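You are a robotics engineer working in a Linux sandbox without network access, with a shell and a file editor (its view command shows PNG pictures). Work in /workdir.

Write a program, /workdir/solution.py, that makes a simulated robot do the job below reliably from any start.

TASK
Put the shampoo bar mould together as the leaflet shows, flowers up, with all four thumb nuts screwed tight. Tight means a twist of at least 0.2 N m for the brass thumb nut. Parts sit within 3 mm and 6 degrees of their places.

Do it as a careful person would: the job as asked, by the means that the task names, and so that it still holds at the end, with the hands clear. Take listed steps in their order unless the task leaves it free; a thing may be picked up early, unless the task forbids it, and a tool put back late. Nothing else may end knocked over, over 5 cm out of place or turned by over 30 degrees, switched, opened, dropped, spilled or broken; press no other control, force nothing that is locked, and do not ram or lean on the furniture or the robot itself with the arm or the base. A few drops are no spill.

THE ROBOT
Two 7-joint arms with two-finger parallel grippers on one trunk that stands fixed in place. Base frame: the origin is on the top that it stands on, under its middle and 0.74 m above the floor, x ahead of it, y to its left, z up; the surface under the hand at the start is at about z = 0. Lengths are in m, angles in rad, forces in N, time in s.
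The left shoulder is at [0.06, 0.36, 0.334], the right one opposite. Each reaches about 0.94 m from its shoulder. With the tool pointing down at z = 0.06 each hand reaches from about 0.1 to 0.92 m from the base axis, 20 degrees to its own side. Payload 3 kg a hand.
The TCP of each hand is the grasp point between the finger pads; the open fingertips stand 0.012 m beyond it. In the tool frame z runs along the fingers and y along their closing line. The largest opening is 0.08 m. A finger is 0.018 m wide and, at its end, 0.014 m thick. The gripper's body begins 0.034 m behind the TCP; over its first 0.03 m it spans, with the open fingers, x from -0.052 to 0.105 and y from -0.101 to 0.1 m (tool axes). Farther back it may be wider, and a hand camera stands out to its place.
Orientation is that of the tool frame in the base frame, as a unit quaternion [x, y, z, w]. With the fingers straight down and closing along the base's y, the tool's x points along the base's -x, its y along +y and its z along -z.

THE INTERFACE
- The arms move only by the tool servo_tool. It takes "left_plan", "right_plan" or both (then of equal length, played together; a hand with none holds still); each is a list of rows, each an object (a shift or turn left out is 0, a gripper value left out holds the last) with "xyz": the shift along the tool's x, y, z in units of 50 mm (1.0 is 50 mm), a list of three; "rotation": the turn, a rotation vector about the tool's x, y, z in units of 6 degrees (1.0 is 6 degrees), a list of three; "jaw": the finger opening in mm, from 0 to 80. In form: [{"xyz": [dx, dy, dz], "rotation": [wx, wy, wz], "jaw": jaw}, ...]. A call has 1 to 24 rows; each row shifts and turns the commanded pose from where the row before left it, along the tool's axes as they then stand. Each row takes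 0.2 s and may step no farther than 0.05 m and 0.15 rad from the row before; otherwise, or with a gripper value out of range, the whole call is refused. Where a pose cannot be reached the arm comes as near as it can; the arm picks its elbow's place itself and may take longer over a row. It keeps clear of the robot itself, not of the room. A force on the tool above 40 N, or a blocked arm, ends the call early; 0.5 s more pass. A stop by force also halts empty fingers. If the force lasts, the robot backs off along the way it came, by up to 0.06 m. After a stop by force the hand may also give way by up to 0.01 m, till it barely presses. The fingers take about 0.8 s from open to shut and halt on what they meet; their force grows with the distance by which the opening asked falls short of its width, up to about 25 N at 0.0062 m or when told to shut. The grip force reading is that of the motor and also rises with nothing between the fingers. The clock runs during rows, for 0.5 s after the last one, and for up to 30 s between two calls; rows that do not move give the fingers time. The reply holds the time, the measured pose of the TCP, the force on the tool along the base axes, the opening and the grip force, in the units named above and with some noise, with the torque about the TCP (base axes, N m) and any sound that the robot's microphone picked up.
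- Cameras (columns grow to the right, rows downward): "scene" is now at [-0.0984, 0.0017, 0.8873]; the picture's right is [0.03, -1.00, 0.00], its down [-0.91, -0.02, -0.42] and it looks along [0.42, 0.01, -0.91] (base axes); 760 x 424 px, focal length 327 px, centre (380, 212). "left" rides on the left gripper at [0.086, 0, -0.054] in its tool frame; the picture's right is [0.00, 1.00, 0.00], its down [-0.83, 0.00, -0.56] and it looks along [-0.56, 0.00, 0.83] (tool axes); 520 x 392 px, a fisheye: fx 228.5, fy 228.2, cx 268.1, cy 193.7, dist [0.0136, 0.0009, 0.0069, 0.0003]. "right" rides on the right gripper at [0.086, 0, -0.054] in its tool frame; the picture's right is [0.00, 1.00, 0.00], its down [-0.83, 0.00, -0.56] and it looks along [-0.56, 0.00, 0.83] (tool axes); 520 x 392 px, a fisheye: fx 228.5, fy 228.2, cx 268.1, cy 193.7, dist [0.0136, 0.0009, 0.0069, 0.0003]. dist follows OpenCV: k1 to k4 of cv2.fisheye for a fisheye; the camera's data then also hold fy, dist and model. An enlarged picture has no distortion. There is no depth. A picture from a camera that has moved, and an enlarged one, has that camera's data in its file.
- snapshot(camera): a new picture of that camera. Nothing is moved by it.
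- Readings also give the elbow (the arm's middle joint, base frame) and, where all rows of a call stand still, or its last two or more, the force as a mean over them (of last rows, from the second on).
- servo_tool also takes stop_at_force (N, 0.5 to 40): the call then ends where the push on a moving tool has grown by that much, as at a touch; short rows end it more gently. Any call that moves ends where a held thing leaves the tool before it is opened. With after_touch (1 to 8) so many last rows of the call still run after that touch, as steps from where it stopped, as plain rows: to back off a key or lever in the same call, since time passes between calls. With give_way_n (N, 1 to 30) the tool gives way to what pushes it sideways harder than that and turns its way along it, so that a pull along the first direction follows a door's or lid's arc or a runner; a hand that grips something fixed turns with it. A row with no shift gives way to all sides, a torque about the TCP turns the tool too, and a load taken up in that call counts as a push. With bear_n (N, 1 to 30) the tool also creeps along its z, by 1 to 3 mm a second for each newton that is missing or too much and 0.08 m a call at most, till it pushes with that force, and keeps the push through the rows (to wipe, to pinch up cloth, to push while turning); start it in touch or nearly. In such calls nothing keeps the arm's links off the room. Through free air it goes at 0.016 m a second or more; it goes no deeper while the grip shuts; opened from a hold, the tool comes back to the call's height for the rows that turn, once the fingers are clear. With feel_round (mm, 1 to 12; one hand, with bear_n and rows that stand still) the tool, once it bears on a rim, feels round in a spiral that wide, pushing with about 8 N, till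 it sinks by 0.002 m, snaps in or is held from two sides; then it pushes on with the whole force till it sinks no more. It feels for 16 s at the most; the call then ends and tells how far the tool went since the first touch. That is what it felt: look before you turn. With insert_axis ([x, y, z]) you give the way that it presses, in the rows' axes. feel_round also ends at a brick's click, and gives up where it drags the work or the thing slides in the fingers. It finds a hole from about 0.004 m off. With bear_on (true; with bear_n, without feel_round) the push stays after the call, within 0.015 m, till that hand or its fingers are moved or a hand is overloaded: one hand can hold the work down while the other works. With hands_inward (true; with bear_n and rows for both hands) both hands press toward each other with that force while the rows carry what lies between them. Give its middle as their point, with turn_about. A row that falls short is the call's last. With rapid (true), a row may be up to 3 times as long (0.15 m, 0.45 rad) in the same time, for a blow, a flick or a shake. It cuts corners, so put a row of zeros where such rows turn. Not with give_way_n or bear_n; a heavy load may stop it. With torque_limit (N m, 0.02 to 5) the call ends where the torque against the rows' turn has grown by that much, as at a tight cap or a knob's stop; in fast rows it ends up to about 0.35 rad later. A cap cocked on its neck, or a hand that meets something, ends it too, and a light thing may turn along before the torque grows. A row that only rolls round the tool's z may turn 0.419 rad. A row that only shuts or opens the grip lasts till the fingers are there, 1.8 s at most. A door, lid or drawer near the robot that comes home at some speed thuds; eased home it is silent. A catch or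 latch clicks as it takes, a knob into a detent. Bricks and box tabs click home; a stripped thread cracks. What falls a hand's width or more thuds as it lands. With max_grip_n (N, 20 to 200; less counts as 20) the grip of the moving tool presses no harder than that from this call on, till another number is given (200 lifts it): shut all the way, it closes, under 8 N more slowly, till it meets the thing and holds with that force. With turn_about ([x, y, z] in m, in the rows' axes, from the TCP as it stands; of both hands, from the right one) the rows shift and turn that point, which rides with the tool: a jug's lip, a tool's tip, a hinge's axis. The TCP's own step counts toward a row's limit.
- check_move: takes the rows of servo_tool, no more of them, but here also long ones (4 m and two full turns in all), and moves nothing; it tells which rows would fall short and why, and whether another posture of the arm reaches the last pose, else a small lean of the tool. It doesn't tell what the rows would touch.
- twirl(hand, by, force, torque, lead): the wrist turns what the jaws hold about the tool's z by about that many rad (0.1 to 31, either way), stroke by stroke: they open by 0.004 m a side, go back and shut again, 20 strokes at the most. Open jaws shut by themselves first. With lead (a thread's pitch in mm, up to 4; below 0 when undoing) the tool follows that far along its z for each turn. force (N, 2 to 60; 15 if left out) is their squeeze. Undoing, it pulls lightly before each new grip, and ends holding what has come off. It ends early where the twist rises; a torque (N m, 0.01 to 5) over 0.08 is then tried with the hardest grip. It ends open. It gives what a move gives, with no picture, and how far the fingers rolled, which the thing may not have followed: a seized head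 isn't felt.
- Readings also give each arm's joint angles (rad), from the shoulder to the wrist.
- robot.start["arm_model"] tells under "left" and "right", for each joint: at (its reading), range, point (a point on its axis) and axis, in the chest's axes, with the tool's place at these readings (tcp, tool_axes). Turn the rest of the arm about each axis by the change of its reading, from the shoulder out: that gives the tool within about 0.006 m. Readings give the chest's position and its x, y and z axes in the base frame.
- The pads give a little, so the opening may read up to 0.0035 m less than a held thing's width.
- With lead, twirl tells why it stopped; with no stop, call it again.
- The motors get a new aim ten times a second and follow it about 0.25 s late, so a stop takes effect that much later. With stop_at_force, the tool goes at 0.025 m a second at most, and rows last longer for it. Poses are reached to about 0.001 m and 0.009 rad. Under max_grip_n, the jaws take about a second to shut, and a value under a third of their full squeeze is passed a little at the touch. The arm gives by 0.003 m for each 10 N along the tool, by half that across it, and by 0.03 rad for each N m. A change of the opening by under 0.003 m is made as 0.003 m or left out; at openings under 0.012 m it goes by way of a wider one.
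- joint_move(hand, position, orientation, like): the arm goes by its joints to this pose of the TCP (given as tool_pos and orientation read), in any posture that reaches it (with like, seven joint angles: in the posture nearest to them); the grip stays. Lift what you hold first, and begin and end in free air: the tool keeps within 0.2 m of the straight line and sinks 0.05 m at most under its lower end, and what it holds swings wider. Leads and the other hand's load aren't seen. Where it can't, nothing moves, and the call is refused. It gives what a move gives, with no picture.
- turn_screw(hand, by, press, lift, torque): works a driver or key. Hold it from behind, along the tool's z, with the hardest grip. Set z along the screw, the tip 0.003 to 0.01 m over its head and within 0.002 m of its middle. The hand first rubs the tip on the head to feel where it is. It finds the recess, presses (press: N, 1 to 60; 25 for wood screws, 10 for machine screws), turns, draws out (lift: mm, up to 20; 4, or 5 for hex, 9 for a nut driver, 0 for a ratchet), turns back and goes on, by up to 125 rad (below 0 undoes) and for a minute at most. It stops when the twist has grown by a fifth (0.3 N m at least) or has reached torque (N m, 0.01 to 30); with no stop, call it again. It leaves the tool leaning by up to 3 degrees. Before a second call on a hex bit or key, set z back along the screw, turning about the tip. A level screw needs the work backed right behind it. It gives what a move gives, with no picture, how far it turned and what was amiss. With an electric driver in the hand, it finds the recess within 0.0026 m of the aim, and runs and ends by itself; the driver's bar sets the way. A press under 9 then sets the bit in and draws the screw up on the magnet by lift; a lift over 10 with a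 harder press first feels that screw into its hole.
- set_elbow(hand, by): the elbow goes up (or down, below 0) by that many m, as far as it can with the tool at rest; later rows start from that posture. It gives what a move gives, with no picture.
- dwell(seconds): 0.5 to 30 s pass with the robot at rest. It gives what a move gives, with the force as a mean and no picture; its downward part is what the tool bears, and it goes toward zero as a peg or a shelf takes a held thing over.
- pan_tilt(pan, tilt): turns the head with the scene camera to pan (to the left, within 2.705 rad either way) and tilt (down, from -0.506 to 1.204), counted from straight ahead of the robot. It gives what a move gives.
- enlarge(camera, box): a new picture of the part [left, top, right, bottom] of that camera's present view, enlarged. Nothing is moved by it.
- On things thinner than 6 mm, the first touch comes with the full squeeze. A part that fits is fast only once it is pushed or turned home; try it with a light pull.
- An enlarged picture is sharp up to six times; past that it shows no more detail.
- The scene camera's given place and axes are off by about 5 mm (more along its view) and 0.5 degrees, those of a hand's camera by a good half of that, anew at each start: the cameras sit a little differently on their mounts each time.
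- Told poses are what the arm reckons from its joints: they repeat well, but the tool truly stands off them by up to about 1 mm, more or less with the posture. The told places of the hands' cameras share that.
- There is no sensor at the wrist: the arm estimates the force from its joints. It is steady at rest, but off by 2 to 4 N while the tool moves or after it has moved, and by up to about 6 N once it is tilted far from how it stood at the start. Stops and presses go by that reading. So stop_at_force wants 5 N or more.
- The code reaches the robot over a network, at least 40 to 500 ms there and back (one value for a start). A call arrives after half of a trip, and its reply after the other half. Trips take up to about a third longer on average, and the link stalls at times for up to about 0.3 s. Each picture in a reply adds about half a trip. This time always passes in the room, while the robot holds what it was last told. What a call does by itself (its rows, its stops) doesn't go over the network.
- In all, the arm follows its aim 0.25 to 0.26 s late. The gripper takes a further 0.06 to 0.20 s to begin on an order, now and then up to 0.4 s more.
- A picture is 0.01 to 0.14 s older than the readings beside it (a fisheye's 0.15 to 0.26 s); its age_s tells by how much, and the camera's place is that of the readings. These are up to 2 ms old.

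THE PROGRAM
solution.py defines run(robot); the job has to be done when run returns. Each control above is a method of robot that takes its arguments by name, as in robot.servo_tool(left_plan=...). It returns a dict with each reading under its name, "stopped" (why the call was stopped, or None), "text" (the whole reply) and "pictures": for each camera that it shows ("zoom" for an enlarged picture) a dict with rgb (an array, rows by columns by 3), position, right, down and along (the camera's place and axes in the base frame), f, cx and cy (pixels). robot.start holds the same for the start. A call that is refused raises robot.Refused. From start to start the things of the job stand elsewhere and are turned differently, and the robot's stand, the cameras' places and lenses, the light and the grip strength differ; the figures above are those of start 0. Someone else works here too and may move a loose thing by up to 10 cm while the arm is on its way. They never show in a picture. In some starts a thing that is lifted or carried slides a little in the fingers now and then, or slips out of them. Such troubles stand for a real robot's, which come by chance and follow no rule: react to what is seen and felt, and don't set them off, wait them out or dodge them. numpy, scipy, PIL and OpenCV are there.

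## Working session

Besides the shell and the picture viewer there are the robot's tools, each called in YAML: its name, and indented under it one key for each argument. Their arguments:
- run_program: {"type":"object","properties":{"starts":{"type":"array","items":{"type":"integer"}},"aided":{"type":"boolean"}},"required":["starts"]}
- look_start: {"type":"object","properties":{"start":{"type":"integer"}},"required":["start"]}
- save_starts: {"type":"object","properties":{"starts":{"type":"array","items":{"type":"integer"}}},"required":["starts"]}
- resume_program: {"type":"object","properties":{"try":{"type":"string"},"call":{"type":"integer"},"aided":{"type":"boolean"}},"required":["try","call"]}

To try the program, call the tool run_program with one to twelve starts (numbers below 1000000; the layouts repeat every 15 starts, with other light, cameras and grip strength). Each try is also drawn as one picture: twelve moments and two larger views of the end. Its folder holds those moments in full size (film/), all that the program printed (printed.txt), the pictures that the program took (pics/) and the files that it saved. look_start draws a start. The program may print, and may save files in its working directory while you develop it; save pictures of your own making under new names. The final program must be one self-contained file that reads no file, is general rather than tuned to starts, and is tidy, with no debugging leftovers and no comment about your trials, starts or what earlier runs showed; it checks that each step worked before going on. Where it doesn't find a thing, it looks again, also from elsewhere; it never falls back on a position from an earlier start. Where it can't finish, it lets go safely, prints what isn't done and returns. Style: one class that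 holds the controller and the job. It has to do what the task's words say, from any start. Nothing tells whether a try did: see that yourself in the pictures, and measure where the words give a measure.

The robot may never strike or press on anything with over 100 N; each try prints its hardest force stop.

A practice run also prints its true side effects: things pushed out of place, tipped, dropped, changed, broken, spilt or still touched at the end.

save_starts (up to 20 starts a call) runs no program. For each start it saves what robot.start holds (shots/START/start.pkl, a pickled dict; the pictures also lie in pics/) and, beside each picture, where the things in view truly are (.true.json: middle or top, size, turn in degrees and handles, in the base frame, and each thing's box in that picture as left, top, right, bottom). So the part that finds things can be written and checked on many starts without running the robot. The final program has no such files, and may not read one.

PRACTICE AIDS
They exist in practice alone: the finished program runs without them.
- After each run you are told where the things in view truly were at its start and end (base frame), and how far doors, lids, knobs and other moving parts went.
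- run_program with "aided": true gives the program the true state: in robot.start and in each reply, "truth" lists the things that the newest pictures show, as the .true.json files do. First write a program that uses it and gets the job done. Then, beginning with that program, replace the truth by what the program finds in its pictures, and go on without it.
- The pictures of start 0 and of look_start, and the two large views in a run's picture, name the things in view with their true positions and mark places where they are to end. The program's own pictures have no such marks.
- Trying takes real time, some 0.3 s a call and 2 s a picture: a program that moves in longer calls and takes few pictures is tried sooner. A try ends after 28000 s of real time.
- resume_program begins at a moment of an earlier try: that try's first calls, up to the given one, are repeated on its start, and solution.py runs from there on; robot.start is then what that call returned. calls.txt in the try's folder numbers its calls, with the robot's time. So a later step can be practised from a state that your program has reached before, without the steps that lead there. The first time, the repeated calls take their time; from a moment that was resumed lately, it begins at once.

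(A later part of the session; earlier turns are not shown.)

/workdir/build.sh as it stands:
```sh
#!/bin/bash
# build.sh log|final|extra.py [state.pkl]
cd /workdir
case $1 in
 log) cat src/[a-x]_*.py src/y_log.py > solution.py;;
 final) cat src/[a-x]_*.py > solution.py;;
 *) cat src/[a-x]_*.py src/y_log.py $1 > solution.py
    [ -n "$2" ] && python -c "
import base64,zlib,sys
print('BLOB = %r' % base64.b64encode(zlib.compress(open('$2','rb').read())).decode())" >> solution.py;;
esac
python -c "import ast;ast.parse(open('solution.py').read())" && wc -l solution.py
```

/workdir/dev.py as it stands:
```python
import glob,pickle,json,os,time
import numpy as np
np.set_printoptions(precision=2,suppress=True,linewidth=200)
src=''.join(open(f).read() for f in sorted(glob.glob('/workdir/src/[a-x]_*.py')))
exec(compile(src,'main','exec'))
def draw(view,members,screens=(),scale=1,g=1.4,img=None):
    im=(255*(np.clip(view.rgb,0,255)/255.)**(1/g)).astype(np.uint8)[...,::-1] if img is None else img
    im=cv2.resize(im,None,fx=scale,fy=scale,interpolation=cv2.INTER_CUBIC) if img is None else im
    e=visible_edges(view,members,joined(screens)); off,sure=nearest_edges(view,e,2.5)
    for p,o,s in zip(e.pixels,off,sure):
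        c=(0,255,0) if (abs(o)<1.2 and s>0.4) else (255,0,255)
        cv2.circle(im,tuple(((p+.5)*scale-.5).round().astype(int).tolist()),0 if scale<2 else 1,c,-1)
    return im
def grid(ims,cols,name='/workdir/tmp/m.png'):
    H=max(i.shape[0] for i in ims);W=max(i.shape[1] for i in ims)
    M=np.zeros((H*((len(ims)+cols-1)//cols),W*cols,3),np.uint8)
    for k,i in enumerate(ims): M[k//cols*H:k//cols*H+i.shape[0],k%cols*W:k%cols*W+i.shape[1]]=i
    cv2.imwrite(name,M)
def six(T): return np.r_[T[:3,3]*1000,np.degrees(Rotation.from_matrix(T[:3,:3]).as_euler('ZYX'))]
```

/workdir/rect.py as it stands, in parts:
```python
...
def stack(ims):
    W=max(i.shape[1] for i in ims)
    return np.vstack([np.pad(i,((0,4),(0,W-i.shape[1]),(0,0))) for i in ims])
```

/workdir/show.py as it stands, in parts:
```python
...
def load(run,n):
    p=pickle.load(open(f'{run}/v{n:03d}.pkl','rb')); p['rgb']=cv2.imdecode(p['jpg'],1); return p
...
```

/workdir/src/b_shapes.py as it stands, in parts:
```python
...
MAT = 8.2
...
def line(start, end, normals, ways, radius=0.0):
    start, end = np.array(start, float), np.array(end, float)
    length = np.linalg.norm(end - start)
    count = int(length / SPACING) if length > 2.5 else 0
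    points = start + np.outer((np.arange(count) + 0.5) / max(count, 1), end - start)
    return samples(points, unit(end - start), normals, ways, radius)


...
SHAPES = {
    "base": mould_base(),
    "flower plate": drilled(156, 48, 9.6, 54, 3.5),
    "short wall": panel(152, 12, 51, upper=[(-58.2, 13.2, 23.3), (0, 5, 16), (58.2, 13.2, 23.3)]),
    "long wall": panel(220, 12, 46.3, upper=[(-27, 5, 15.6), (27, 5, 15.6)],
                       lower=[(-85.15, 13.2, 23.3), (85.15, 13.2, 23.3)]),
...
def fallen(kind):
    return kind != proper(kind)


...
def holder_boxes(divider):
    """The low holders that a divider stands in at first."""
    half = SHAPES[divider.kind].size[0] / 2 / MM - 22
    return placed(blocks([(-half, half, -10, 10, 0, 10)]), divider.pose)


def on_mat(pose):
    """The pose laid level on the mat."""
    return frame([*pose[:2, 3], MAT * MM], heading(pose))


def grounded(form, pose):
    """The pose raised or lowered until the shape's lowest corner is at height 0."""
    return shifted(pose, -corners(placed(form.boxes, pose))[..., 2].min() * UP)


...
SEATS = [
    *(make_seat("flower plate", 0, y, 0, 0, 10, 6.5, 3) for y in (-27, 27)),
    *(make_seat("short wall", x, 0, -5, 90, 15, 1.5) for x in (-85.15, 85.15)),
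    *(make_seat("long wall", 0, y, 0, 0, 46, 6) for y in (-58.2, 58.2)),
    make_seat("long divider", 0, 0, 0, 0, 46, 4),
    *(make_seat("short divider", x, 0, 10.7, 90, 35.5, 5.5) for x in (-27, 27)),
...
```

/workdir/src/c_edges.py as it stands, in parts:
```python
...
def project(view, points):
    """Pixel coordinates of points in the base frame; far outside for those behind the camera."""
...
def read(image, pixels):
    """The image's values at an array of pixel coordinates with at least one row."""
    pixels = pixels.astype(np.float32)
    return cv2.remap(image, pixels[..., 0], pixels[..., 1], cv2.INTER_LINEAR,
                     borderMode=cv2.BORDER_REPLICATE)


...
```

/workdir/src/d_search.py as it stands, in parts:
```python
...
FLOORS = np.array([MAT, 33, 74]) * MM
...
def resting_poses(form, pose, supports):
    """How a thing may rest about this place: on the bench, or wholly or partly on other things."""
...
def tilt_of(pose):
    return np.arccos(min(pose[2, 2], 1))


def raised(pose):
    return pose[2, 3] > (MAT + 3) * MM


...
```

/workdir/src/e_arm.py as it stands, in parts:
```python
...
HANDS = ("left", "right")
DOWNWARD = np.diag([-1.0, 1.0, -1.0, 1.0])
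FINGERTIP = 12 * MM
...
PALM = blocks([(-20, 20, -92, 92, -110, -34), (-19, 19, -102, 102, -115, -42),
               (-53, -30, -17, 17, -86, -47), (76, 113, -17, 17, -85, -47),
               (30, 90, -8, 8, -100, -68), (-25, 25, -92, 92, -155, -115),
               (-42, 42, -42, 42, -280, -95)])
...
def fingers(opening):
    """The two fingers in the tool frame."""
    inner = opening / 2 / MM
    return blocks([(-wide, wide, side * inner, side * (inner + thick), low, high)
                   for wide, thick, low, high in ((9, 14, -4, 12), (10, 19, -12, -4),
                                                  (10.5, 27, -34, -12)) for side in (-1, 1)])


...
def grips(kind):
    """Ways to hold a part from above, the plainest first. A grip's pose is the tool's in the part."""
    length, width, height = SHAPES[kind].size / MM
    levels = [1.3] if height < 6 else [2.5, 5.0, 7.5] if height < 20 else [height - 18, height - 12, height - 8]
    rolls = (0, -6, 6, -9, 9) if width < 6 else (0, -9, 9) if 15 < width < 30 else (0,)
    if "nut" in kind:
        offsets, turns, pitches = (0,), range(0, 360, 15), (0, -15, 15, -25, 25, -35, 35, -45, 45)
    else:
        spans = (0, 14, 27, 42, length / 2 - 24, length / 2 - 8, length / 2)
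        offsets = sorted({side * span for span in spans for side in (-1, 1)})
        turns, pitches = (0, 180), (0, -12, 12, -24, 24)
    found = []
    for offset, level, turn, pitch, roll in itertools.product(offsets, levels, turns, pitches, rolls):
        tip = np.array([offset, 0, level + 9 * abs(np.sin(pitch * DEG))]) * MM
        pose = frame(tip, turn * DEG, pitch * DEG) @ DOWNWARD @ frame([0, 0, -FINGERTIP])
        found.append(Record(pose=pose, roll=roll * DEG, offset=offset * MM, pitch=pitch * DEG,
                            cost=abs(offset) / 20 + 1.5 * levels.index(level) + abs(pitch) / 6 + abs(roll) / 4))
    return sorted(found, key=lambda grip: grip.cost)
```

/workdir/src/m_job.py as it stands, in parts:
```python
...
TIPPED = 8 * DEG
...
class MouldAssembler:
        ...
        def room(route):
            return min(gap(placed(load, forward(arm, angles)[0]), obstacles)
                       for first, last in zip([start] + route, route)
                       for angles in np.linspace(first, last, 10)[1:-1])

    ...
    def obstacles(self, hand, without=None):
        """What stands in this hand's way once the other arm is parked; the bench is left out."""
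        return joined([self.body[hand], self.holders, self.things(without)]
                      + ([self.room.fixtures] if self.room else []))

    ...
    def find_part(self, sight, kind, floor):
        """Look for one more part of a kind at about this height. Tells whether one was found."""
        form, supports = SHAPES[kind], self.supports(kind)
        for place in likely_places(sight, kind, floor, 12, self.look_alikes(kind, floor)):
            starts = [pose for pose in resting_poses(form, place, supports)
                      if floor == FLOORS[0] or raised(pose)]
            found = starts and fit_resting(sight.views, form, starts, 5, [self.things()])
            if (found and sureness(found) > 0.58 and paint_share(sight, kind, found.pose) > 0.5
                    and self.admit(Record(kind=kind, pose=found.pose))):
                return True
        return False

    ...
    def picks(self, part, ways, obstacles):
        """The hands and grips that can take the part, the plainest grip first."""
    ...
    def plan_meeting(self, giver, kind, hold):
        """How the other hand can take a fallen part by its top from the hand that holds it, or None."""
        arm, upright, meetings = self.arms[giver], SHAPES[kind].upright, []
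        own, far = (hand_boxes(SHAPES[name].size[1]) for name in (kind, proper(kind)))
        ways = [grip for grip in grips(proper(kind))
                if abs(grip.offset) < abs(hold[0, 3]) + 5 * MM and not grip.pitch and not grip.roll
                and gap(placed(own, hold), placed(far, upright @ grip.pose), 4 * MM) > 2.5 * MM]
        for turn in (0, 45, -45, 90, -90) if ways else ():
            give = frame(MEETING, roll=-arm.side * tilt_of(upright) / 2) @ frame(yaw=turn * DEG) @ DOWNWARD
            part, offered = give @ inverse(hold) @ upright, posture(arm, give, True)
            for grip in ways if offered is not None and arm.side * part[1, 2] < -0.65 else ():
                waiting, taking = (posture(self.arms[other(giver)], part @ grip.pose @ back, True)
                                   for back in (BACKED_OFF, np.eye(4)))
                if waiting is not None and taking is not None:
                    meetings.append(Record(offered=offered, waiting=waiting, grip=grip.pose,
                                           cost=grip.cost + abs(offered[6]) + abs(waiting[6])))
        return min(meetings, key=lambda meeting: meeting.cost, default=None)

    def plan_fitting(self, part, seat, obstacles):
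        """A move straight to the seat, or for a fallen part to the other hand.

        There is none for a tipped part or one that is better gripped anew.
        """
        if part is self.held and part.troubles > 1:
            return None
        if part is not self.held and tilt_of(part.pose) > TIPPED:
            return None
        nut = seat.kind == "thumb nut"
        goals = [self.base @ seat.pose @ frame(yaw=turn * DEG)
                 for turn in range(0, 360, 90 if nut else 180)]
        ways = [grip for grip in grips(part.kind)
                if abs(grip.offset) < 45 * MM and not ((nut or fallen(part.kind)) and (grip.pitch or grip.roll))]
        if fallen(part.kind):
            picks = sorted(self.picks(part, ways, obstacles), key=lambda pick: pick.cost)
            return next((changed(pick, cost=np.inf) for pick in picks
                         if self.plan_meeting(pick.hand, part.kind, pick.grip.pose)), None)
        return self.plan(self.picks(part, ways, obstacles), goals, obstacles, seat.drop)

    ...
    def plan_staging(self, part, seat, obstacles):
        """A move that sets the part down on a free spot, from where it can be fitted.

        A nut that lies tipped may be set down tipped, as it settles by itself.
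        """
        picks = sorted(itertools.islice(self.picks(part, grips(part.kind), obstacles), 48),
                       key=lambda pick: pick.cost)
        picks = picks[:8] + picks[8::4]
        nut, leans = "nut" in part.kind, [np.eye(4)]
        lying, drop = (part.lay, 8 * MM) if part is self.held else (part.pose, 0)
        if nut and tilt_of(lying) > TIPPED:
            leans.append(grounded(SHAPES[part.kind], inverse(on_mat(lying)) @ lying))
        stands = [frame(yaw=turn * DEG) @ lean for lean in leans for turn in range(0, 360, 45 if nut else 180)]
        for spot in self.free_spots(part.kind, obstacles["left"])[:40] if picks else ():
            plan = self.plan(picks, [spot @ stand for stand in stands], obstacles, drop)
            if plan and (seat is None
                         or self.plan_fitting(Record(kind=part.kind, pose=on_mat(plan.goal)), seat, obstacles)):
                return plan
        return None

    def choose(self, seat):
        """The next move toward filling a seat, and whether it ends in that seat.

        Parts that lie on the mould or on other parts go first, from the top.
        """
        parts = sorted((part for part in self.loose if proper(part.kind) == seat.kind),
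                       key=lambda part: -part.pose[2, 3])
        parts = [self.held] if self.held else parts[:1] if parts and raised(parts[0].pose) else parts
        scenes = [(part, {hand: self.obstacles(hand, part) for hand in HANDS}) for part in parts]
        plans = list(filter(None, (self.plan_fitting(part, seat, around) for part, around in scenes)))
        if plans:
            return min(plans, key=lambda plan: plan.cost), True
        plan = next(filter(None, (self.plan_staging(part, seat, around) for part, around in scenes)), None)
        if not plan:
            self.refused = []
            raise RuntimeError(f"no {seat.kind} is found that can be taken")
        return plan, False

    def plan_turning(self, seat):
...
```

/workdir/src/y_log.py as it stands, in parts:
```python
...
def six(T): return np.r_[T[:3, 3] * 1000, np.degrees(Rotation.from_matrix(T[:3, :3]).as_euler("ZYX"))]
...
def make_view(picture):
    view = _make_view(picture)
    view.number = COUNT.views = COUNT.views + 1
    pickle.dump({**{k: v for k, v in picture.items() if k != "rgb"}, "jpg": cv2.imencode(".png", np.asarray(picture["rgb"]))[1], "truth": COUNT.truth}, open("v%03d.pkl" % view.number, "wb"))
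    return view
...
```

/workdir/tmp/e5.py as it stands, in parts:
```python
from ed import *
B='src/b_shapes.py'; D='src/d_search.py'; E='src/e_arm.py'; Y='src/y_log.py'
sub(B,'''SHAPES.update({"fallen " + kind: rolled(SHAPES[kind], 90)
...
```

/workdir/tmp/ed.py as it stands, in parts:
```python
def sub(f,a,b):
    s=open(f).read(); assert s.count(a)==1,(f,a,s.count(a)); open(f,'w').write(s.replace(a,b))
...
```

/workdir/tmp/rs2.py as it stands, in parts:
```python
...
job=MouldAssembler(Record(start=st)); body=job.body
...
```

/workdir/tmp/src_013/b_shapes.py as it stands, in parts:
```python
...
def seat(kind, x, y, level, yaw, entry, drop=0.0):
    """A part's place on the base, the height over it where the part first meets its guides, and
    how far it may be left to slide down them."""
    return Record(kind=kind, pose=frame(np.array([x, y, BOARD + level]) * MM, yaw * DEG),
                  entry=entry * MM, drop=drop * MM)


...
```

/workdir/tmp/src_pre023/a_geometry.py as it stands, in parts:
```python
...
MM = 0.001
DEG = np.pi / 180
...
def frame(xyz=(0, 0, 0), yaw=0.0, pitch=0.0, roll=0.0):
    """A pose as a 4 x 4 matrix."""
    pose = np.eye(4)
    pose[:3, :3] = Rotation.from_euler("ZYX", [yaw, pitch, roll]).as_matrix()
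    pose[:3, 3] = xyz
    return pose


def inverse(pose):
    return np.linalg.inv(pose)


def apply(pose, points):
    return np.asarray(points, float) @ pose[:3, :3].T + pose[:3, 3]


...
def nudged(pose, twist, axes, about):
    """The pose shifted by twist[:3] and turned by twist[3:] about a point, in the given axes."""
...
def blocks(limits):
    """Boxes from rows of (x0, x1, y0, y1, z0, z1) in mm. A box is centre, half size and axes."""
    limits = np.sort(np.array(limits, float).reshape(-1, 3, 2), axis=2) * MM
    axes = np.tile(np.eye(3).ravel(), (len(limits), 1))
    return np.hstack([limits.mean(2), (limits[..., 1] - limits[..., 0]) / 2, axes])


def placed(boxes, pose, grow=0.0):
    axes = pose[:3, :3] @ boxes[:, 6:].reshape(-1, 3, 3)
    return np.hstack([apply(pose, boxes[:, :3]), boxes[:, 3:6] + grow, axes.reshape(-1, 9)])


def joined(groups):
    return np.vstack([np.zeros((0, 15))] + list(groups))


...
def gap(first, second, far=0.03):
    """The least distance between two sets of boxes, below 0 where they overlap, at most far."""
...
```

```bash
cd /workdir && cat src/y_log.py; cat tmp/x7.py tmp/x6.py tmp/xlib.py tmp/rs2.py tmp/nutlog.py tmp/ed.py
```

```text
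# ================================================================ development only
import pickle, traceback, time as _time, sys, base64, zlib
np.set_printoptions(precision=1, suppress=True, linewidth=220)
LOG = open("log.txt", "w")
def log(*a):
    print(*a, file=LOG, flush=True)
def six(T): return np.r_[T[:3, 3] * 1000, np.degrees(Rotation.from_matrix(T[:3, :3]).as_euler("ZYX"))]
NAMES = {"mould base": "base", "brass thumb nut": "thumb nut"}
COUNT = Record(calls=0, views=0, fits=[], truth=None)
CAP = 1e9
MAX_MISHAPS = 9
QUIET = {"fit_mount"}
_make_view, _fit = make_view, fit
def make_view(picture):
    view = _make_view(picture)
    view.number = COUNT.views = COUNT.views + 1
    pickle.dump({**{k: v for k, v in picture.items() if k != "rgb"}, "jpg": cv2.imencode(".png", np.asarray(picture["rgb"]))[1], "truth": COUNT.truth}, open("v%03d.pkl" % view.number, "wb"))
    return view
def kind_of(form): return next((k for k, v in SHAPES.items() if v.edges is form.edges), "?")
def truths(kind): return [x for x in COUNT.truth or () if NAMES.get(x["name"], x["name"]) == proper(kind)]
def versus(kind, pose):
    c, th = apply(pose, SHAPES[kind].middle + (0.0352 * UP if kind == "base" else 0)), truths(kind)
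    if not th: return ""
    x = min(th, key=lambda x: np.linalg.norm(c - x["centre"]))
    return "truth-est %s yaw %.1f tilt %s" % ((x["centre"] - c) * 1000, wrap(x["yaw"] - heading(pose) / DEG, 180), x["tilt"])
def fit(views, members, pose, doubt, screens=(), axes=np.eye(3), rough=True):
    r = _fit(views, members, pose, doubt, screens, axes, rough)
    callers = [sys._getframe(k).f_code.co_name for k in (1, 2, 3)]
    if set(callers) & QUIET: return r
    kind = kind_of(members[0][0])
    COUNT.fits.append(dict(views=[(v.number, v.pose, v.screens) for v in views], members=[(kind_of(f), a) for f, a in members], pose=pose, doubt=doubt, screens=list(screens), axes=axes, rough=rough, result=r.pose))
    d = np.r_[axes.T @ (r.pose[:3, 3] - pose[:3, 3]) * 1000, np.degrees(axes.T @ turn_between(pose, r.pose))]
    who = next((c for c in callers if c not in ("fit_resting", "<genexpr>", "<listcomp>", "near")), "")
    log("    fit#%d v%s %s %s %s d %s sup %.2f sure %.2f n %.0f" % (len(COUNT.fits) - 1, ",".join(str(v.number) for v in views), who, kind, six(r.pose), d, r.support, sureness(r), r.amount), versus(kind, r.pose))
    return r
class Quit(Exception): pass
STATE = "arms body head_error working held room base holders loose fitted refused stalls twisted".split()

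class Logged(MouldAssembler):
    mishaps = 0
    def call(self, control, **a):
        if self.reading["time"] > CAP: raise Quit("time cap")
        try:
            r = super().call(control, **a)
        except RuntimeError as e:
            COUNT.calls += 1
            log("  REFUSED", e, a if control == "joint_move" else ""); raise
        COUNT.calls += 1
        if r.get("truth") is not None and r.get("pictures"): COUNT.truth = r["truth"]
        h = a.get("hand") or next((h for h in HANDS if h + "_plan" in a), None)
        if h:
            extra = {k: v for k, v in a.items() if k not in ("hand", "position", "orientation", "like") and "plan" not in k}
            if "like" in a and np.abs(self.angles(h) - a["like"]).max() > 0.1: extra["unlike"] = (self.angles(h) - a["like"]).round(2).tolist()
            t = r["text"]
            log("  %d %.1fs %s %s %s w %.1f F %s T %s %s %s" % (COUNT.calls, r["time"], control[:5], h[0], six(self.tool(h) @ DOWNWARD), self.opening(h) * 1000, np.array(r[h + "_contact_force"]), np.round(r[h + "_wrist_torque"], 2).tolist(), extra or "", "STOP " + r["stopped"][:110] if r["stopped"] else ""))
            odd = [l for l in t.split("\n") if l and not l.startswith(("left_", "right_", "time", "chest", "head", "truth", "right joints", "left joints", "hardest", "stops so", "stopped in"))]
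            if odd: log("      |", " / ".join(odd)[:600])
        return r
    def take(self, plan):
        log("TAKE", plan.part.kind, six(plan.part.pose), plan.hand, "grip", six(plan.grip.pose @ DOWNWARD), *(("roll %.0f cost %.1f open %.0f/%.0f drop %.1f" % (plan.grip.roll / DEG, plan.cost, plan.pick.opening / MM, plan.put.opening / MM, plan.put.height / MM), "goal", six(plan.goal)) if hasattr(plan, "put") else ("to hand over",)))
        return super().take(plan)
    def lies_otherwise(self, view, part):
        r = super().lies_otherwise(view, part)
        if r: log("LIE", part.kind, six(part.pose), versus(part.kind, part.pose))
        return r
    def hand_over(self, plan):
        log("HANDOVER", self.held.kind, plan.hand)
        super().hand_over(plan)
        log("HANDED", self.held.kind, six(inverse(self.held.pose) @ DOWNWARD))
    def survey(self, sight, *a):
        super().survey(sight, *a)
        log("SURVEY missing", [k for k in KINDS if self.missing(k)])
        for p in self.loose: log("     ", p.kind, six(p.pose), versus(p.kind, p.pose))
    def measure_seated(self, hand, seat, doubt):
        pose = super().measure_seated(hand, seat, doubt)
        log("    proud %.1f" % (self.proud(seat, pose) / MM))
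        return pose
    def persist(self, step):
        name = getattr(step, "func", step).__name__
        kind = step.args[0].kind if hasattr(step, "args") else ""
        def logged():
            try:
                step()
            except RuntimeError as e:
                log("MISHAP", e, [(x["centre"], x["yaw"], x["tilt"]) for x in truths(kind)]); print("mishap at call", COUNT.calls, name, kind, ":", e)
                self.mishaps += 1
                if self.mishaps > MAX_MISHAPS: raise Quit("too many mishaps")
                raise
        t = _time.time()
        try:
            return super().persist(logged)
        finally:
            pickle.dump(COUNT.fits, open("fits.pkl", "wb"))
            pickle.dump({k: getattr(self, k) for k in STATE}, open("state%03d.pkl" % COUNT.calls, "wb"))
            log("DONE", name, kind, "fitted", self.fitted, "call", COUNT.calls, "t %.0f real %.0f s" % (self.reading["time"], _time.time() - t))
    def recover(self):
        try:
            super().recover()
        except RuntimeError as e:
            log("RECOVERY FAILED", e); print("recovery failed at call", COUNT.calls, e); raise
    def calibrate(self, hand):
        super().calibrate(hand)
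        log("MOUNT", hand, six(self.arms[hand].mount), six(self.base))

def revive(robot, blob, cls=None):
    job = (cls or Job).__new__(cls or Job)
    job.robot, job.reading = robot, robot.start
    job.stalls = job.twisted = 0
    vars(job).update(pickle.loads(zlib.decompress(base64.b64decode(blob))))
    if "left_tool_pos" not in job.reading: job.call("dwell", seconds=0.5)
    for h in HANDS: job.arms[h].aim = job.tool(h)
    return job

def main(robot):
    job = Job(robot)
    return job, job.work

def run(robot):
    job, work = main(robot)
    try:
        work()
    except Quit as e:
        print("QUIT", e)
    except Exception:
        print(traceback.format_exc()[-900:])
    print("fitted", job.fitted, "calls", COUNT.calls, "views", COUNT.views, "time", job.reading["time"])
    pickle.dump(COUNT.fits, open("fits.pkl", "wb"))
Job = Logged

def topple(job, kind, lift, roll, home=False):
    part = next(p for p in job.loose if p.kind == kind)
    plan = job.plan_staging(part, None, {h: job.obstacles(h, part) for h in HANDS})
    assert job.take(plan)
    tool = shifted(plan.pick.tool if home else plan.put.tool, lift * UP)
    if not home: job.travel(plan.hand, plan.put.hover)
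    job.reach(plan.hand, nudged(tool, np.r_[0, 0, 0, roll * DEG, 0, 0], tool[:3, :3], tool[:3, 3]), rest=1)
    job.servo(plan.hand, [jaw_row(0.06)])
    job.held = None
    job.reach(plan.hand, shifted(tool, 0.06 * UP))
    log("TOPPLED", kind); print("toppled", kind, "call", COUNT.calls)
    pickle.dump({k: getattr(job, k) for k in STATE}, open("state%03d.pkl" % COUNT.calls, "wb"))

def flip(job, seat):
    part = next(p for p in job.loose if p.kind == seat.kind)
    part.kind = "fallen " + seat.kind
    keep = SHAPES[part.kind]
    SHAPES[part.kind] = changed(SHAPES[seat.kind], upright=keep.upright)
    job.lies_otherwise = lambda *a: False
    plan = job.plan_fitting(part, seat, {h: job.obstacles(h, part) for h in HANDS})
    try:
        assert job.take(plan)
        job.hand_over(plan)
    finally:
        SHAPES[part.kind] = keep
        del job.lies_otherwise
    job.held.kind = part.kind
    job.stage(job.plan_staging(job.held, None, {h: job.obstacles(h) for h in HANDS}))
    job.loose.pop()
    log("FLIPPED", seat.kind); print("flipped", seat.kind, "call", COUNT.calls)
    pickle.dump({k: getattr(job, k) for k in STATE}, open("state%03d.pkl" % COUNT.calls, "wb"))

MAX_MISHAPS = 7
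def main(robot):
    job = revive(robot, BLOB)
    def fill():
        trouble = job.persist(functools.partial(job.fill, SEATS[job.fitted]))
        if trouble: raise Quit(str(trouble))
    def work():
        job.refused = []
        job.persist(lambda: topple(job, "long divider", 0.006, 25)); job.recover(); fill()
        job.persist(lambda: topple(job, "short divider", 0.016, 25, True)); job.recover()
        fill(); fill()
    return job, work

MAX_MISHAPS = 3
def main(robot):
    job = revive(robot, BLOB)
    def work():
        job.loose = [p for p in job.loose if p.kind != "long wall"]
        job.held, job.working = None, "left"
        job.recover()
        print(job.persist(functools.partial(job.fill, SEATS[job.fitted])))
    return job, work

def topple(job, kind, lift, roll, home=False):
    part = next(p for p in job.loose if p.kind == kind)
    plan = job.plan_staging(part, None, {h: job.obstacles(h, part) for h in HANDS})
    assert job.take(plan)
    tool = shifted(plan.pick.tool if home else plan.put.tool, lift * UP)
    if not home: job.travel(plan.hand, plan.put.hover)
    job.reach(plan.hand, nudged(tool, np.r_[0, 0, 0, roll * DEG, 0, 0], tool[:3, :3], tool[:3, 3]), rest=1)
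    job.servo(plan.hand, [jaw_row(0.06)])
    job.held = None
    job.reach(plan.hand, shifted(tool, 0.06 * UP))
    log("TOPPLED", kind); print("toppled", kind, "call", COUNT.calls)
    pickle.dump({k: getattr(job, k) for k in STATE}, open("state%03d.pkl" % COUNT.calls, "wb"))

def flip(job, seat):
    part = next(p for p in job.loose if p.kind == seat.kind)
    part.kind = "fallen " + seat.kind
    keep = SHAPES[part.kind]
    SHAPES[part.kind] = changed(SHAPES[seat.kind], upright=keep.upright)
    job.lies_otherwise = lambda *a: False
    plan = job.plan_fitting(part, seat, {h: job.obstacles(h, part) for h in HANDS})
    try:
        assert job.take(plan)
        job.hand_over(plan)
    finally:
        SHAPES[part.kind] = keep
        del job.lies_otherwise
    job.held.kind = part.kind
    job.stage(job.plan_staging(job.held, None, {h: job.obstacles(h) for h in HANDS}))
    job.loose.pop()
    log("FLIPPED", seat.kind); print("flipped", seat.kind, "call", COUNT.calls)
    pickle.dump({k: getattr(job, k) for k in STATE}, open("state%03d.pkl" % COUNT.calls, "wb"))
# rs2.py run state firstview fitted : replay a survey from the head
import sys
from show import *
run=glob.glob('/workdir/runs/'+sys.argv[1]+'*')[0]
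st=pickle.load(open('shots/0/start.pkl','rb'))
job=MouldAssembler(Record(start=st)); body=job.body
vars(job).update(pickle.load(open(f'{run}/state{sys.argv[2]}.pkl','rb'))); job.body=body
job.fitted=int(sys.argv[4]); job.loose=[]; job.held=None
n=int(sys.argv[3]); pics=[load(run,k) for k in range(n,n+4)]
views=[make_view(p) for p in pics]
for v in views: v.pose=inverse(job.head_error)@v.pose
s=make_sight(views); T=time.time()
job.find_base(s); job.find_parts(s,KINDS); job.find_parts(s,ON_THEIR_SIDES); truth=pics[-1]['truth']
print('missing',[k for k in KINDS if job.missing(k)],'%.1fs'%(time.time()-T))
for p in job.loose:
    if raised(p.pose) or fallen(p.kind) or p.kind==SEATS[job.fitted].kind: print(p.kind,six(p.pose),apply(p.pose,SHAPES[p.kind].middle)*1000)
print([(t['centre'],t['yaw'],t['tilt']) for t in truth or () if t['name']==SEATS[job.fitted].kind])
T=time.time(); plan,fits=job.choose(SEATS[job.fitted]); print(plan.hand,fits,six(plan.part.pose),six(plan.grip.pose@DOWNWARD),plan.cost,time.time()-T)

def tell(job, tag, hand):
    c = job.tool(hand)[:3, 3]
    n = min(truths("thumb nut"), key=lambda x: np.linalg.norm(x["centre"] - c), default=None)
    b = min(truths("clamp bar"), key=lambda x: np.linalg.norm(x["centre"] - c), default=None)
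    if n and b: log("##", "%s t %.0f nut %s %s %s bar %s %s base %s" % (tag, job.reading["time"], n["centre"], n["yaw"], n["foot_top_z"], b["tilt"], b["foot_top_z"], [x["yaw"] for x in truths("base")]))

class NutLogged(Logged):
    def tighten(self, sweep, seat):
        self.tightening = True
        try: super().tighten(sweep, seat)
        finally: self.tightening = False
    def centre_on(self, sweep, seat, doubt):
        height = super().centre_on(sweep, seat, doubt)
        if getattr(self, "tightening", False): tell(self, "stalls %.2f twisted %.0f" % (self.stalls, self.twisted / DEG), sweep.hand)
        return height
Job = NutLogged
def sub(f,a,b):
    s=open(f).read(); assert s.count(a)==1,(f,a,s.count(a)); open(f,'w').write(s.replace(a,b))
M='/workdir/src/m_job.py'
```

```bash
cd /workdir && export PYTHONPATH=$PYTHONPATH:.:tmp OMP_NUM_THREADS=1 && cat show.py | head -40 && python - <<'E'
from ed import *
sub(M,'''            starts = [pose for pose in resting_poses(form, place, supports)
                      if floor == FLOORS[0] or raised(pose)]
''','''            starts = [pose for turn in ((0, np.pi) if fallen(kind) else (0,))
                      for pose in resting_poses(form, place @ frame(yaw=turn), supports)
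                      if floor == FLOORS[0] or raised(pose)]
''')
sub(M,'''        parts = [self.held] if self.held else parts[:1] if parts and raised(parts[0].pose) else parts
        scenes = [(part, {hand: self.obstacles(hand, part) for hand in HANDS}) for part in parts]
        plans = list(filter(None, (self.plan_fitting(part, seat, around) for part, around in scenes)))
        if plans:
            return min(plans, key=lambda plan: plan.cost), True
        plan = next(filter(None, (self.plan_staging(part, seat, around) for part, around in scenes)), None)
        if not plan:
            self.refused = []
            raise RuntimeError(f"no {seat.kind} is found that can be taken")
        return plan, False
''','''        groups = [[part] for part in parts if raised(part.pose)] + [[part for part in parts if not raised(part.pose)]]
        for group in [[self.held]] if self.held else groups:
            scenes = [(part, {hand: self.obstacles(hand, part) for hand in HANDS}) for part in group]
            plans = list(filter(None, (self.plan_fitting(part, seat, around) for part, around in scenes)))
            if plans:
                return min(plans, key=lambda plan: plan.cost), True
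            for part, around in scenes:
                plan = self.plan_staging(part, seat, around)
                if plan:
                    return plan, False
        self.refused = []
        raise RuntimeError(f"no {seat.kind} is found that can be taken")
''')
E
./build.sh log && python tmp/rs2.py 024_start150 078 23 7
```

```text
# show.py run fitnumbers... : draws fits
from dev import *
import sys
def load(run,n):
    p=pickle.load(open(f'{run}/v{n:03d}.pkl','rb')); p['rgb']=cv2.imdecode(p['jpg'],1); return p
def getfit(run,k):
    f=pickle.load(open(run+'/fits.pkl','rb'))[k]
    views=[]
    for n,pose,sc in f['views']:
        v=make_view(load(run,n)); v.tool=v.pose.copy(); v.pose=pose; v.screens=sc; views.append(v)
    return f,views,[(SHAPES[k],a) for k,a in f['members']]
if __name__=='__main__':
    run=glob.glob('/workdir/runs/'+sys.argv[1]+'*')[0]; ims=[]
    for a in sys.argv[2:]:
        im=None
        for k in a.split('+'):
            f,views,mem=getfit(run,int(k))
            im=draw(views[0],[(s,f['result']@at) for s,at in mem],f['screens'],scale=float(os.environ.get('S',1.5)),img=im)
        ims.append(im)
    grid(ims,int(os.environ.get('C',2)))
2026 solution.py
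missing [] 10.1s
short divider [ 429.16 -253.5     8.16    0.14   -0.05   -0.13] [ 429.15 -253.46   25.66]
fallen short divider [ 434.41 -228.04   14.52 -179.84   -0.03  -22.6 ] [ 434.41 -228.81   16.37]
[([0.433, -0.227, 0.016], 0.0, 68), ([0.428, -0.252, 0.026], 0.0, 0)]
left True [ 429.16 -253.5     8.16    0.14   -0.05   -0.13] [27.  0. 29.  0.  0.  0.] 2.7687296613892065 0.8865580558776855
```

```bash
cd /workdir && export PYTHONPATH=$PYTHONPATH:.:tmp OMP_NUM_THREADS=1 && cat > tmp/t1.py <<'E'
import sys
sys.argv=['','024_start150','078','23','7']
exec(open('tmp/rs2.py').read())
job.loose=[p for p in job.loose if p.kind!='short divider']
job.fitted=8
part=[p for p in job.loose if fallen(p.kind)][0]
obs={h:job.obstacles(h,part) for h in HANDS}
print(job.holders[:,:6]*1000)
print(SHAPES[part.kind].size)
ps=list(itertools.islice(job.picks(part,grips(part.kind),obs),20))
print(len(ps),[(p.hand,six(p.grip.pose@DOWNWARD),p.grip.roll/DEG) for p in ps[:5]])
for g in grips(part.kind)[:6]:
    pinch = apply(part.pose, g.pose[:3, 3]); gripping = part.pose @ g.pose
    tool = nudged(gripping, np.r_[0, 0, 0, g.roll, 0, 0], gripping[:3, :3], pinch)
    print(six(tool@DOWNWARD), gap(placed(fingers(0.04),tool),job.holders),gap(placed(fingers(0.04),tool),job.room.bench),gap(placed(PALM,tool),obs['left']))
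try:
    plan,fits=job.choose(SEATS[8]); print(plan.hand,fits,six(plan.grip.pose@DOWNWARD))
except RuntimeError as e: print(e)
E
python tmp/t1.py; python - <<'E'
import json,glob
d=json.load(open(glob.glob('/workdir/shots/0/pics/*scene.true.json')[0]))
for x in d if isinstance(d,list) else d['things']:
    print({k:v for k,v in x.items() if k in('name','centre','size','yaw')})
E
```

```text
missing [] 10.2s
short divider [ 429.16 -253.5     8.16    0.14   -0.05   -0.13] [ 429.15 -253.46   25.66]
fallen short divider [ 434.41 -228.04   14.52 -179.84   -0.03  -22.6 ] [ 434.41 -228.81   16.37]
[([0.433, -0.227, 0.016], 0.0, 68), ([0.428, -0.252, 0.026], 0.0, 0)]
left True [ 429.16 -253.5     8.16    0.14   -0.05   -0.13] [27.  0. 29.  0.  0.  0.] 2.7687296613892065 0.8390998840332031
[[ 493.72  109.79   13.22   69.     10.      5.  ]
 [ 429.04 -206.45   13.17   42.     10.      5.  ]
 [ 429.25 -253.57   13.17   42.     10.      5.  ]]
[0.13 0.04 0.  ]
0 []
[ 434.43 -233.15   26.8  -179.84   -0.03  -22.6 ] -0.014645761024487197 -0.0055506505157644995 0.015922470939980754
[ 434.43 -233.15   26.8     0.16    0.03   22.6 ] -0.014645761024487197 -0.0055506505157644995 0.015922470939980754
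[ 448.43 -233.11   26.79 -179.84   -0.03  -22.6 ] -0.014627618137213947 -0.005557537458694297 0.002816503651965091
[ 448.43 -233.11   26.79    0.16    0.03   22.6 ] -0.014627618137213947 -0.005557537458694297 0.002816503651965091
[ 420.43 -233.19   26.8  -179.84   -0.03  -22.6 ] -0.01466390391176045 -0.005543763572834698 0.029028438227996334
[ 420.43 -233.19   26.8     0.16    0.03   22.6 ] -0.014663903911760454 -0.005543763572834698 0.029028438227996334
no short divider is found that can be taken
{'name': 'mould base', 'centre': [0.307, 0.104, 0.053], 'size': [0.236, 0.19, 0.09], 'yaw': 167.0}
{'name': 'flower plate', 'centre': [0.428, -0.07, 0.013], 'size': [0.156, 0.048, 0.01], 'yaw': 0.0}
{'name': 'short wall', 'centre': [0.368, 0.372, 0.034], 'size': [0.152, 0.012, 0.051], 'yaw': 0.0}
{'name': 'long wall', 'centre': [0.368, 0.28, 0.031], 'size': [0.22, 0.012, 0.046], 'yaw': 0.0}
{'name': 'short divider', 'centre': [0.428, -0.205, 0.026], 'size': [0.128, 0.004, 0.035], 'yaw': 0.0}
{'name': 'clamp bar', 'centre': [0.458, 0.498, 0.014], 'size': [0.176, 0.02, 0.012], 'yaw': -18.0}
{'name': 'flower plate', 'centre': [0.428, -0.148, 0.013], 'size': [0.156, 0.048, 0.01], 'yaw': 0.0}
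{'name': 'short wall', 'centre': [0.368, 0.418, 0.034], 'size': [0.152, 0.012, 0.051], 'yaw': 0.0}
{'name': 'long wall', 'centre': [0.368, 0.326, 0.031], 'size': [0.22, 0.012, 0.046], 'yaw': 0.0}
{'name': 'short divider', 'centre': [0.428, -0.252, 0.026], 'size': [0.128, 0.004, 0.035], 'yaw': 0.0}
{'name': 'clamp bar', 'centre': [0.308, -0.15, 0.014], 'size': [0.176, 0.02, 0.012], 'yaw': -90.0}
{'name': 'long divider', 'centre': [0.493, 0.11, 0.031], 'size': [0.182, 0.004, 0.046], 'yaw': -90.0}
{'name': 'brass thumb nut', 'centre': [0.269, -0.045, 0.015], 'size': [0.026, 0.025, 0.014], 'yaw': -5.0}
{'name': 'brass thumb nut', 'centre': [0.121, -0.136, 0.007], 'size': [0.026, 0.025, 0.014], 'yaw': 20.0}
{'name': 'brass thumb nut', 'centre': [0.24, -0.32, 0.007], 'size': [0.026, 0.025, 0.014], 'yaw': 108.0}
{'name': 'brass thumb nut', 'centre': [0.125, -0.241, 0.007], 'size': [0.026, 0.025, 0.014], 'yaw': 83.0}
```

```bash
cd /workdir && export PYTHONPATH=$PYTHONPATH:.:tmp OMP_NUM_THREADS=1 && cat tmp/sv.py; cat > tmp/ho.py <<'E'
import sys
from show import *
run=glob.glob('/workdir/runs/024_start150*')[0]
st=pickle.load(open(f'{run}/state078.pkl','rb'))
ims=[]
for n in (23,25):
    v=make_view(load(run,n)); v.pose=inverse(st['head_error'])@v.pose
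    ims.append(v)
fits=pickle.load(open(run+'/fits.pkl','rb'))
poses={}
for f in fits:
    for n,pose,sc in f['views']: poses[n]=pose
print(sorted(poses))
out=[]
for n,(cx,cy) in ((31,(430,-225)),(32,(430,-225)),(33,(430,-225)),(34,(430,-225)),(25,(430,-225)),(26,(493,110))):
    v=make_view(load(run,n)); v.pose=poses[n]
    g=np.stack(np.meshgrid(np.arange(cx+80,cx-80,-0.33),np.arange(cy+80,cy-80,-0.33),[18.],indexing='ij'),-1)[:,:,0]*MM
    im=read(v.rgb,project(v,g)).clip(0,255).astype(np.uint8)
    for k in range(0,161,20):
        cv2.line(im,(0,int(k/0.33)),(12,int(k/0.33)),(255,0,0),1); cv2.line(im,(int(k/0.33),0),(int(k/0.33),12),(255,0,0),1)
    out.append(im)
grid(out,3)
E
python tmp/ho.py
```

```text
# sv.py rundir view numbers : raw views
from show import *
run=glob.glob('/workdir/runs/'+sys.argv[1]+'*')[0]
ims=[]
for n in sys.argv[2:]:
    p=load(run,int(n)); im=(255*(p['rgb']/255.)**(1/1.4)).astype(np.uint8)[...,::-1].copy()
    s=float(os.environ.get('S',1)); im=cv2.resize(im,None,fx=s,fy=s,interpolation=cv2.INTER_AREA if s<1 else cv2.INTER_CUBIC)
    cv2.putText(im,n,(5,20),0,0.7,(0,255,255),2); ims.append(im)
grid(ims,int(os.environ.get('C',3)))
[1, 2, 3, 4, 5, 6, 7, 8, 9, 10, 11, 12, 13, 14, 15, 16, 17, 18, 19, 20, 21, 22, 23, 24, 25, 26, 27, 28, 29, 30, 31, 32, 33, 34, 35, 36, 37, 38, 39, 40, 41, 42, 43, 44, 45, 46, 47, 48, 49, 50, 51, 52, 53, 54]
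```

View /workdir/tmp/m.png

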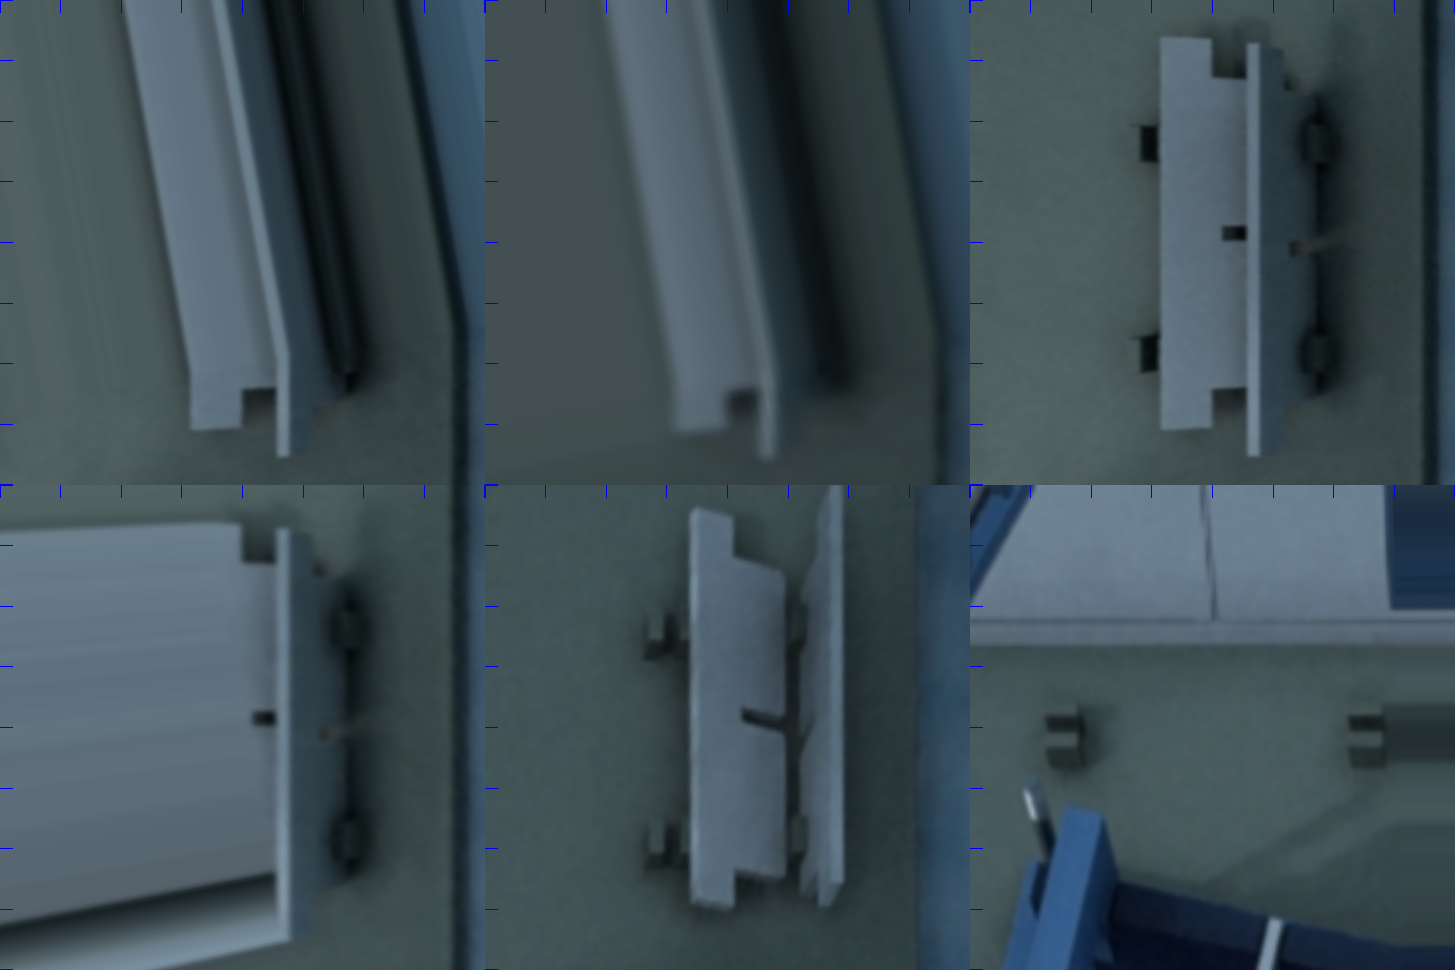

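```bash
cd /workdir && export PYTHONPATH=$PYTHONPATH:.:tmp OMP_NUM_THREADS=1 && python - <<'E'
from ed import *
sub('src/b_shapes.py','''    half = SHAPES[divider.kind].size[0] / 2 / MM - 22
    return placed(blocks([(-half, half, -10, 10, 0, 10)]), divider.pose)
''','''    places = np.array([-0.275, 0.275]) * SHAPES[divider.kind].size[0] / MM
    return placed(blocks([(x - 8, x + 8, -9, 9, 0, 10) for x in places]), divider.pose)
''')
sub('src/e_arm.py','''    """Ways to hold a part from above, the plainest first. A grip's pose is the tool's in the part."""
''','''    """Ways to hold a part from above, the plainest first. A grip's pose is the tool's in the part.

    A narrow part turns into line with fingers that come rolled; a wide one stays slanted in them.
    """
''')
sub('src/e_arm.py','''    rolls = (0, -6, 6, -9, 9) if width < 6 else (0, -9, 9) if 15 < width < 30 else (0,)
''','''    rolls = (0, -6, 6, -9, 9) if width < 6 else (0,) if width < 15 else (0, -9, 9) if width < 30 else (0, -20, 20)
''')
sub('src/e_arm.py','''        pose = frame(tip, turn * DEG, pitch * DEG) @ DOWNWARD @ frame([0, 0, -FINGERTIP])
        found.append(Record(pose=pose, roll=roll * DEG, offset=offset * MM, pitch=pitch * DEG,
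                            cost=abs(offset) / 20 + 1.5 * levels.index(level) + abs(pitch) / 6 + abs(roll) / 4))
''','''        slant = roll * DEG * (width >= 30)
        pose = (frame(tip, turn * DEG, pitch * DEG, slant) @ DOWNWARD
                @ frame([0, 0, width / 2 * MM * abs(np.sin(slant)) - FINGERTIP]))
        found.append(Record(pose=pose, roll=roll * DEG - slant, offset=offset * MM, plain=not (pitch or roll),
                            cost=abs(offset) / 20 + 1.5 * levels.index(level) + abs(pitch) / 6 + abs(roll) / 4))
''')
sub(M,'''abs(hold[0, 3]) + 5 * MM and not grip.pitch and not grip.roll
''','''abs(hold[0, 3]) + 5 * MM and grip.plain
''')
sub(M,'''        ways = [grip for grip in grips(part.kind)
                if abs(grip.offset) < 45 * MM and not ((nut or fallen(part.kind)) and (grip.pitch or grip.roll))]
''','''        ways = [grip for grip in grips(part.kind)
                if abs(grip.offset) < 45 * MM and (grip.plain or not (nut or fallen(part.kind)))]
''')
sub(M,'''        A nut that lies tipped may be set down tipped, as it settles by itself.
''','''        A flat part that lies tipped may be set down tipped, as it settles by itself.
''')
sub(M,'''        nut, leans = "nut" in part.kind, [np.eye(4)]
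        lying, drop = (part.lay, 8 * MM) if part is self.held else (part.pose, 0)
        if nut and tilt_of(lying) > TIPPED:
            leans.append(grounded(SHAPES[part.kind], inverse(on_mat(lying)) @ lying))
''','''        form, nut, leans = SHAPES[part.kind], "nut" in part.kind, [np.eye(4)]
        lying, drop = (part.lay, 8 * MM) if part is self.held else (part.pose, 0)
        if form.size[2] < form.size[1] and tilt_of(lying) > TIPPED:
            leans.append(grounded(form, inverse(on_mat(lying)) @ lying))
''')
E
grep -n "grip.pitch\|\.pitch" src/*.py tmp/xlib.py; ./build.sh log
python - <<'E'
s=open('/workdir/tmp/t1.py').read()
s=s.replace("job.fitted=8\n","job.fitted=8\njob.holders=joined(holder_boxes(Record(kind=k,pose=frame([x*MM,y*MM,MAT*MM],a*DEG))) for k,x,y,a in (('long divider',493.7,109.8,90),('short divider',429,-206.4,0),('short divider',429.2,-253.6,0)))\n")
s=s.replace("six(plan.grip.pose@DOWNWARD))\nexcept","six(plan.grip.pose@DOWNWARD),six(plan.goal),six(plan.pick.tool@DOWNWARD),plan.cost)\nexcept")
open('/workdir/tmp/t1.py','w').write(s)
E
time python tmp/t1.py | tail -12
```

```text
2031 solution.py
 [ 464.2  -206.4    13.2     8.      9.      5.  ]
 [ 394.   -253.6    13.2     8.      9.      5.  ]
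 [ 464.4  -253.6    13.2     8.      9.      5.  ]]
[0.13 0.04 0.  ]
0 []
[ 434.43 -233.15   26.8  -179.84   -0.03  -22.6 ] 0.011396780646568848 -0.0055506505157644995 0.015922470939980754
[ 434.43 -233.15   26.8     0.16    0.03   22.6 ] 0.01139678064656885 -0.0055506505157644995 0.015922470939980754
[ 448.43 -233.11   26.79 -179.84   -0.03  -22.6 ] -0.0011032193534311653 -0.005557537458694297 0.002816503651965091
[ 448.43 -233.11   26.79    0.16    0.03   22.6 ] -0.0011032193534311636 -0.005557537458694297 0.002816503651965091
[ 420.43 -233.19   26.8  -179.84   -0.03  -22.6 ] 0.00850754704314463 -0.005543763572834698 0.029028438227996334
[ 420.43 -233.19   26.8     0.16    0.03   22.6 ] 0.008507547043144634 -0.005543763572834698 0.029028438227996334
no short divider is found that can be taken
real	0m12.069s
user	0m11.936s
sys	0m0.164s
```

```bash
cd /workdir && export PYTHONPATH=$PYTHONPATH:.:tmp OMP_NUM_THREADS=1 && cat >> tmp/t1.py <<'E'
for g in [g for g in grips(part.kind) if g.cost<7.5 and abs(six(g.pose@DOWNWARD)[5])>5][:12]:
    tool=part.pose@g.pose
    print(six(tool@DOWNWARD), [round(x*1000,1) for x in (gap(placed(fingers(0.04),tool),job.holders),gap(placed(fingers(0.04),tool),job.room.bench),gap(placed(PALM,tool),obs['left']),gap(placed(PALM,tool),obs['right']))])
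E
python tmp/t1.py | tail -12
```

```text
[ 434.42 -232.61   20.15 -179.84   -0.03  -42.6 ] [np.float64(11.4), np.float64(-11.7), np.float64(-0.0), np.float64(-0.0)]
[ 434.41 -228.81   21.73 -179.84   -0.03   -2.6 ] [np.float64(11.8), np.float64(-0.0), np.float64(23.0), np.float64(23.0)]
[ 434.41 -228.81   21.73    0.16    0.03    2.6 ] [np.float64(11.8), np.float64(-0.0), np.float64(23.0), np.float64(23.0)]
[ 434.42 -232.61   20.15    0.16    0.03   42.6 ] [np.float64(11.4), np.float64(-11.7), np.float64(-0.0), np.float64(-0.0)]
[ 448.42 -232.57   20.14 -179.84   -0.03  -42.6 ] [np.float64(-2.6), np.float64(-11.7), np.float64(-7.7), np.float64(-7.7)]
[ 448.41 -228.78   21.72 -179.84   -0.03   -2.6 ] [np.float64(-1.2), np.float64(-0.0), np.float64(9.8), np.float64(9.8)]
[ 448.41 -228.78   21.72    0.16    0.03    2.6 ] [np.float64(-1.2), np.float64(-0.0), np.float64(9.8), np.float64(9.8)]
[ 448.42 -232.57   20.14    0.16    0.03   42.6 ] [np.float64(-2.6), np.float64(-11.7), np.float64(-7.7), np.float64(-7.7)]
[ 420.42 -232.65   20.15 -179.84   -0.03  -42.6 ] [np.float64(8.0), np.float64(-11.7), np.float64(12.7), np.float64(12.7)]
[ 420.41 -228.85   21.73 -179.84   -0.03   -2.6 ] [np.float64(8.8), np.float64(0.0), 30.0, 30.0]
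[ 420.41 -228.85   21.73    0.16    0.03    2.6 ] [np.float64(8.8), np.float64(0.0), 30.0, 30.0]
[ 420.42 -232.65   20.15    0.16    0.03   42.6 ] [np.float64(8.0), np.float64(-11.7), np.float64(12.7), np.float64(12.7)]
```

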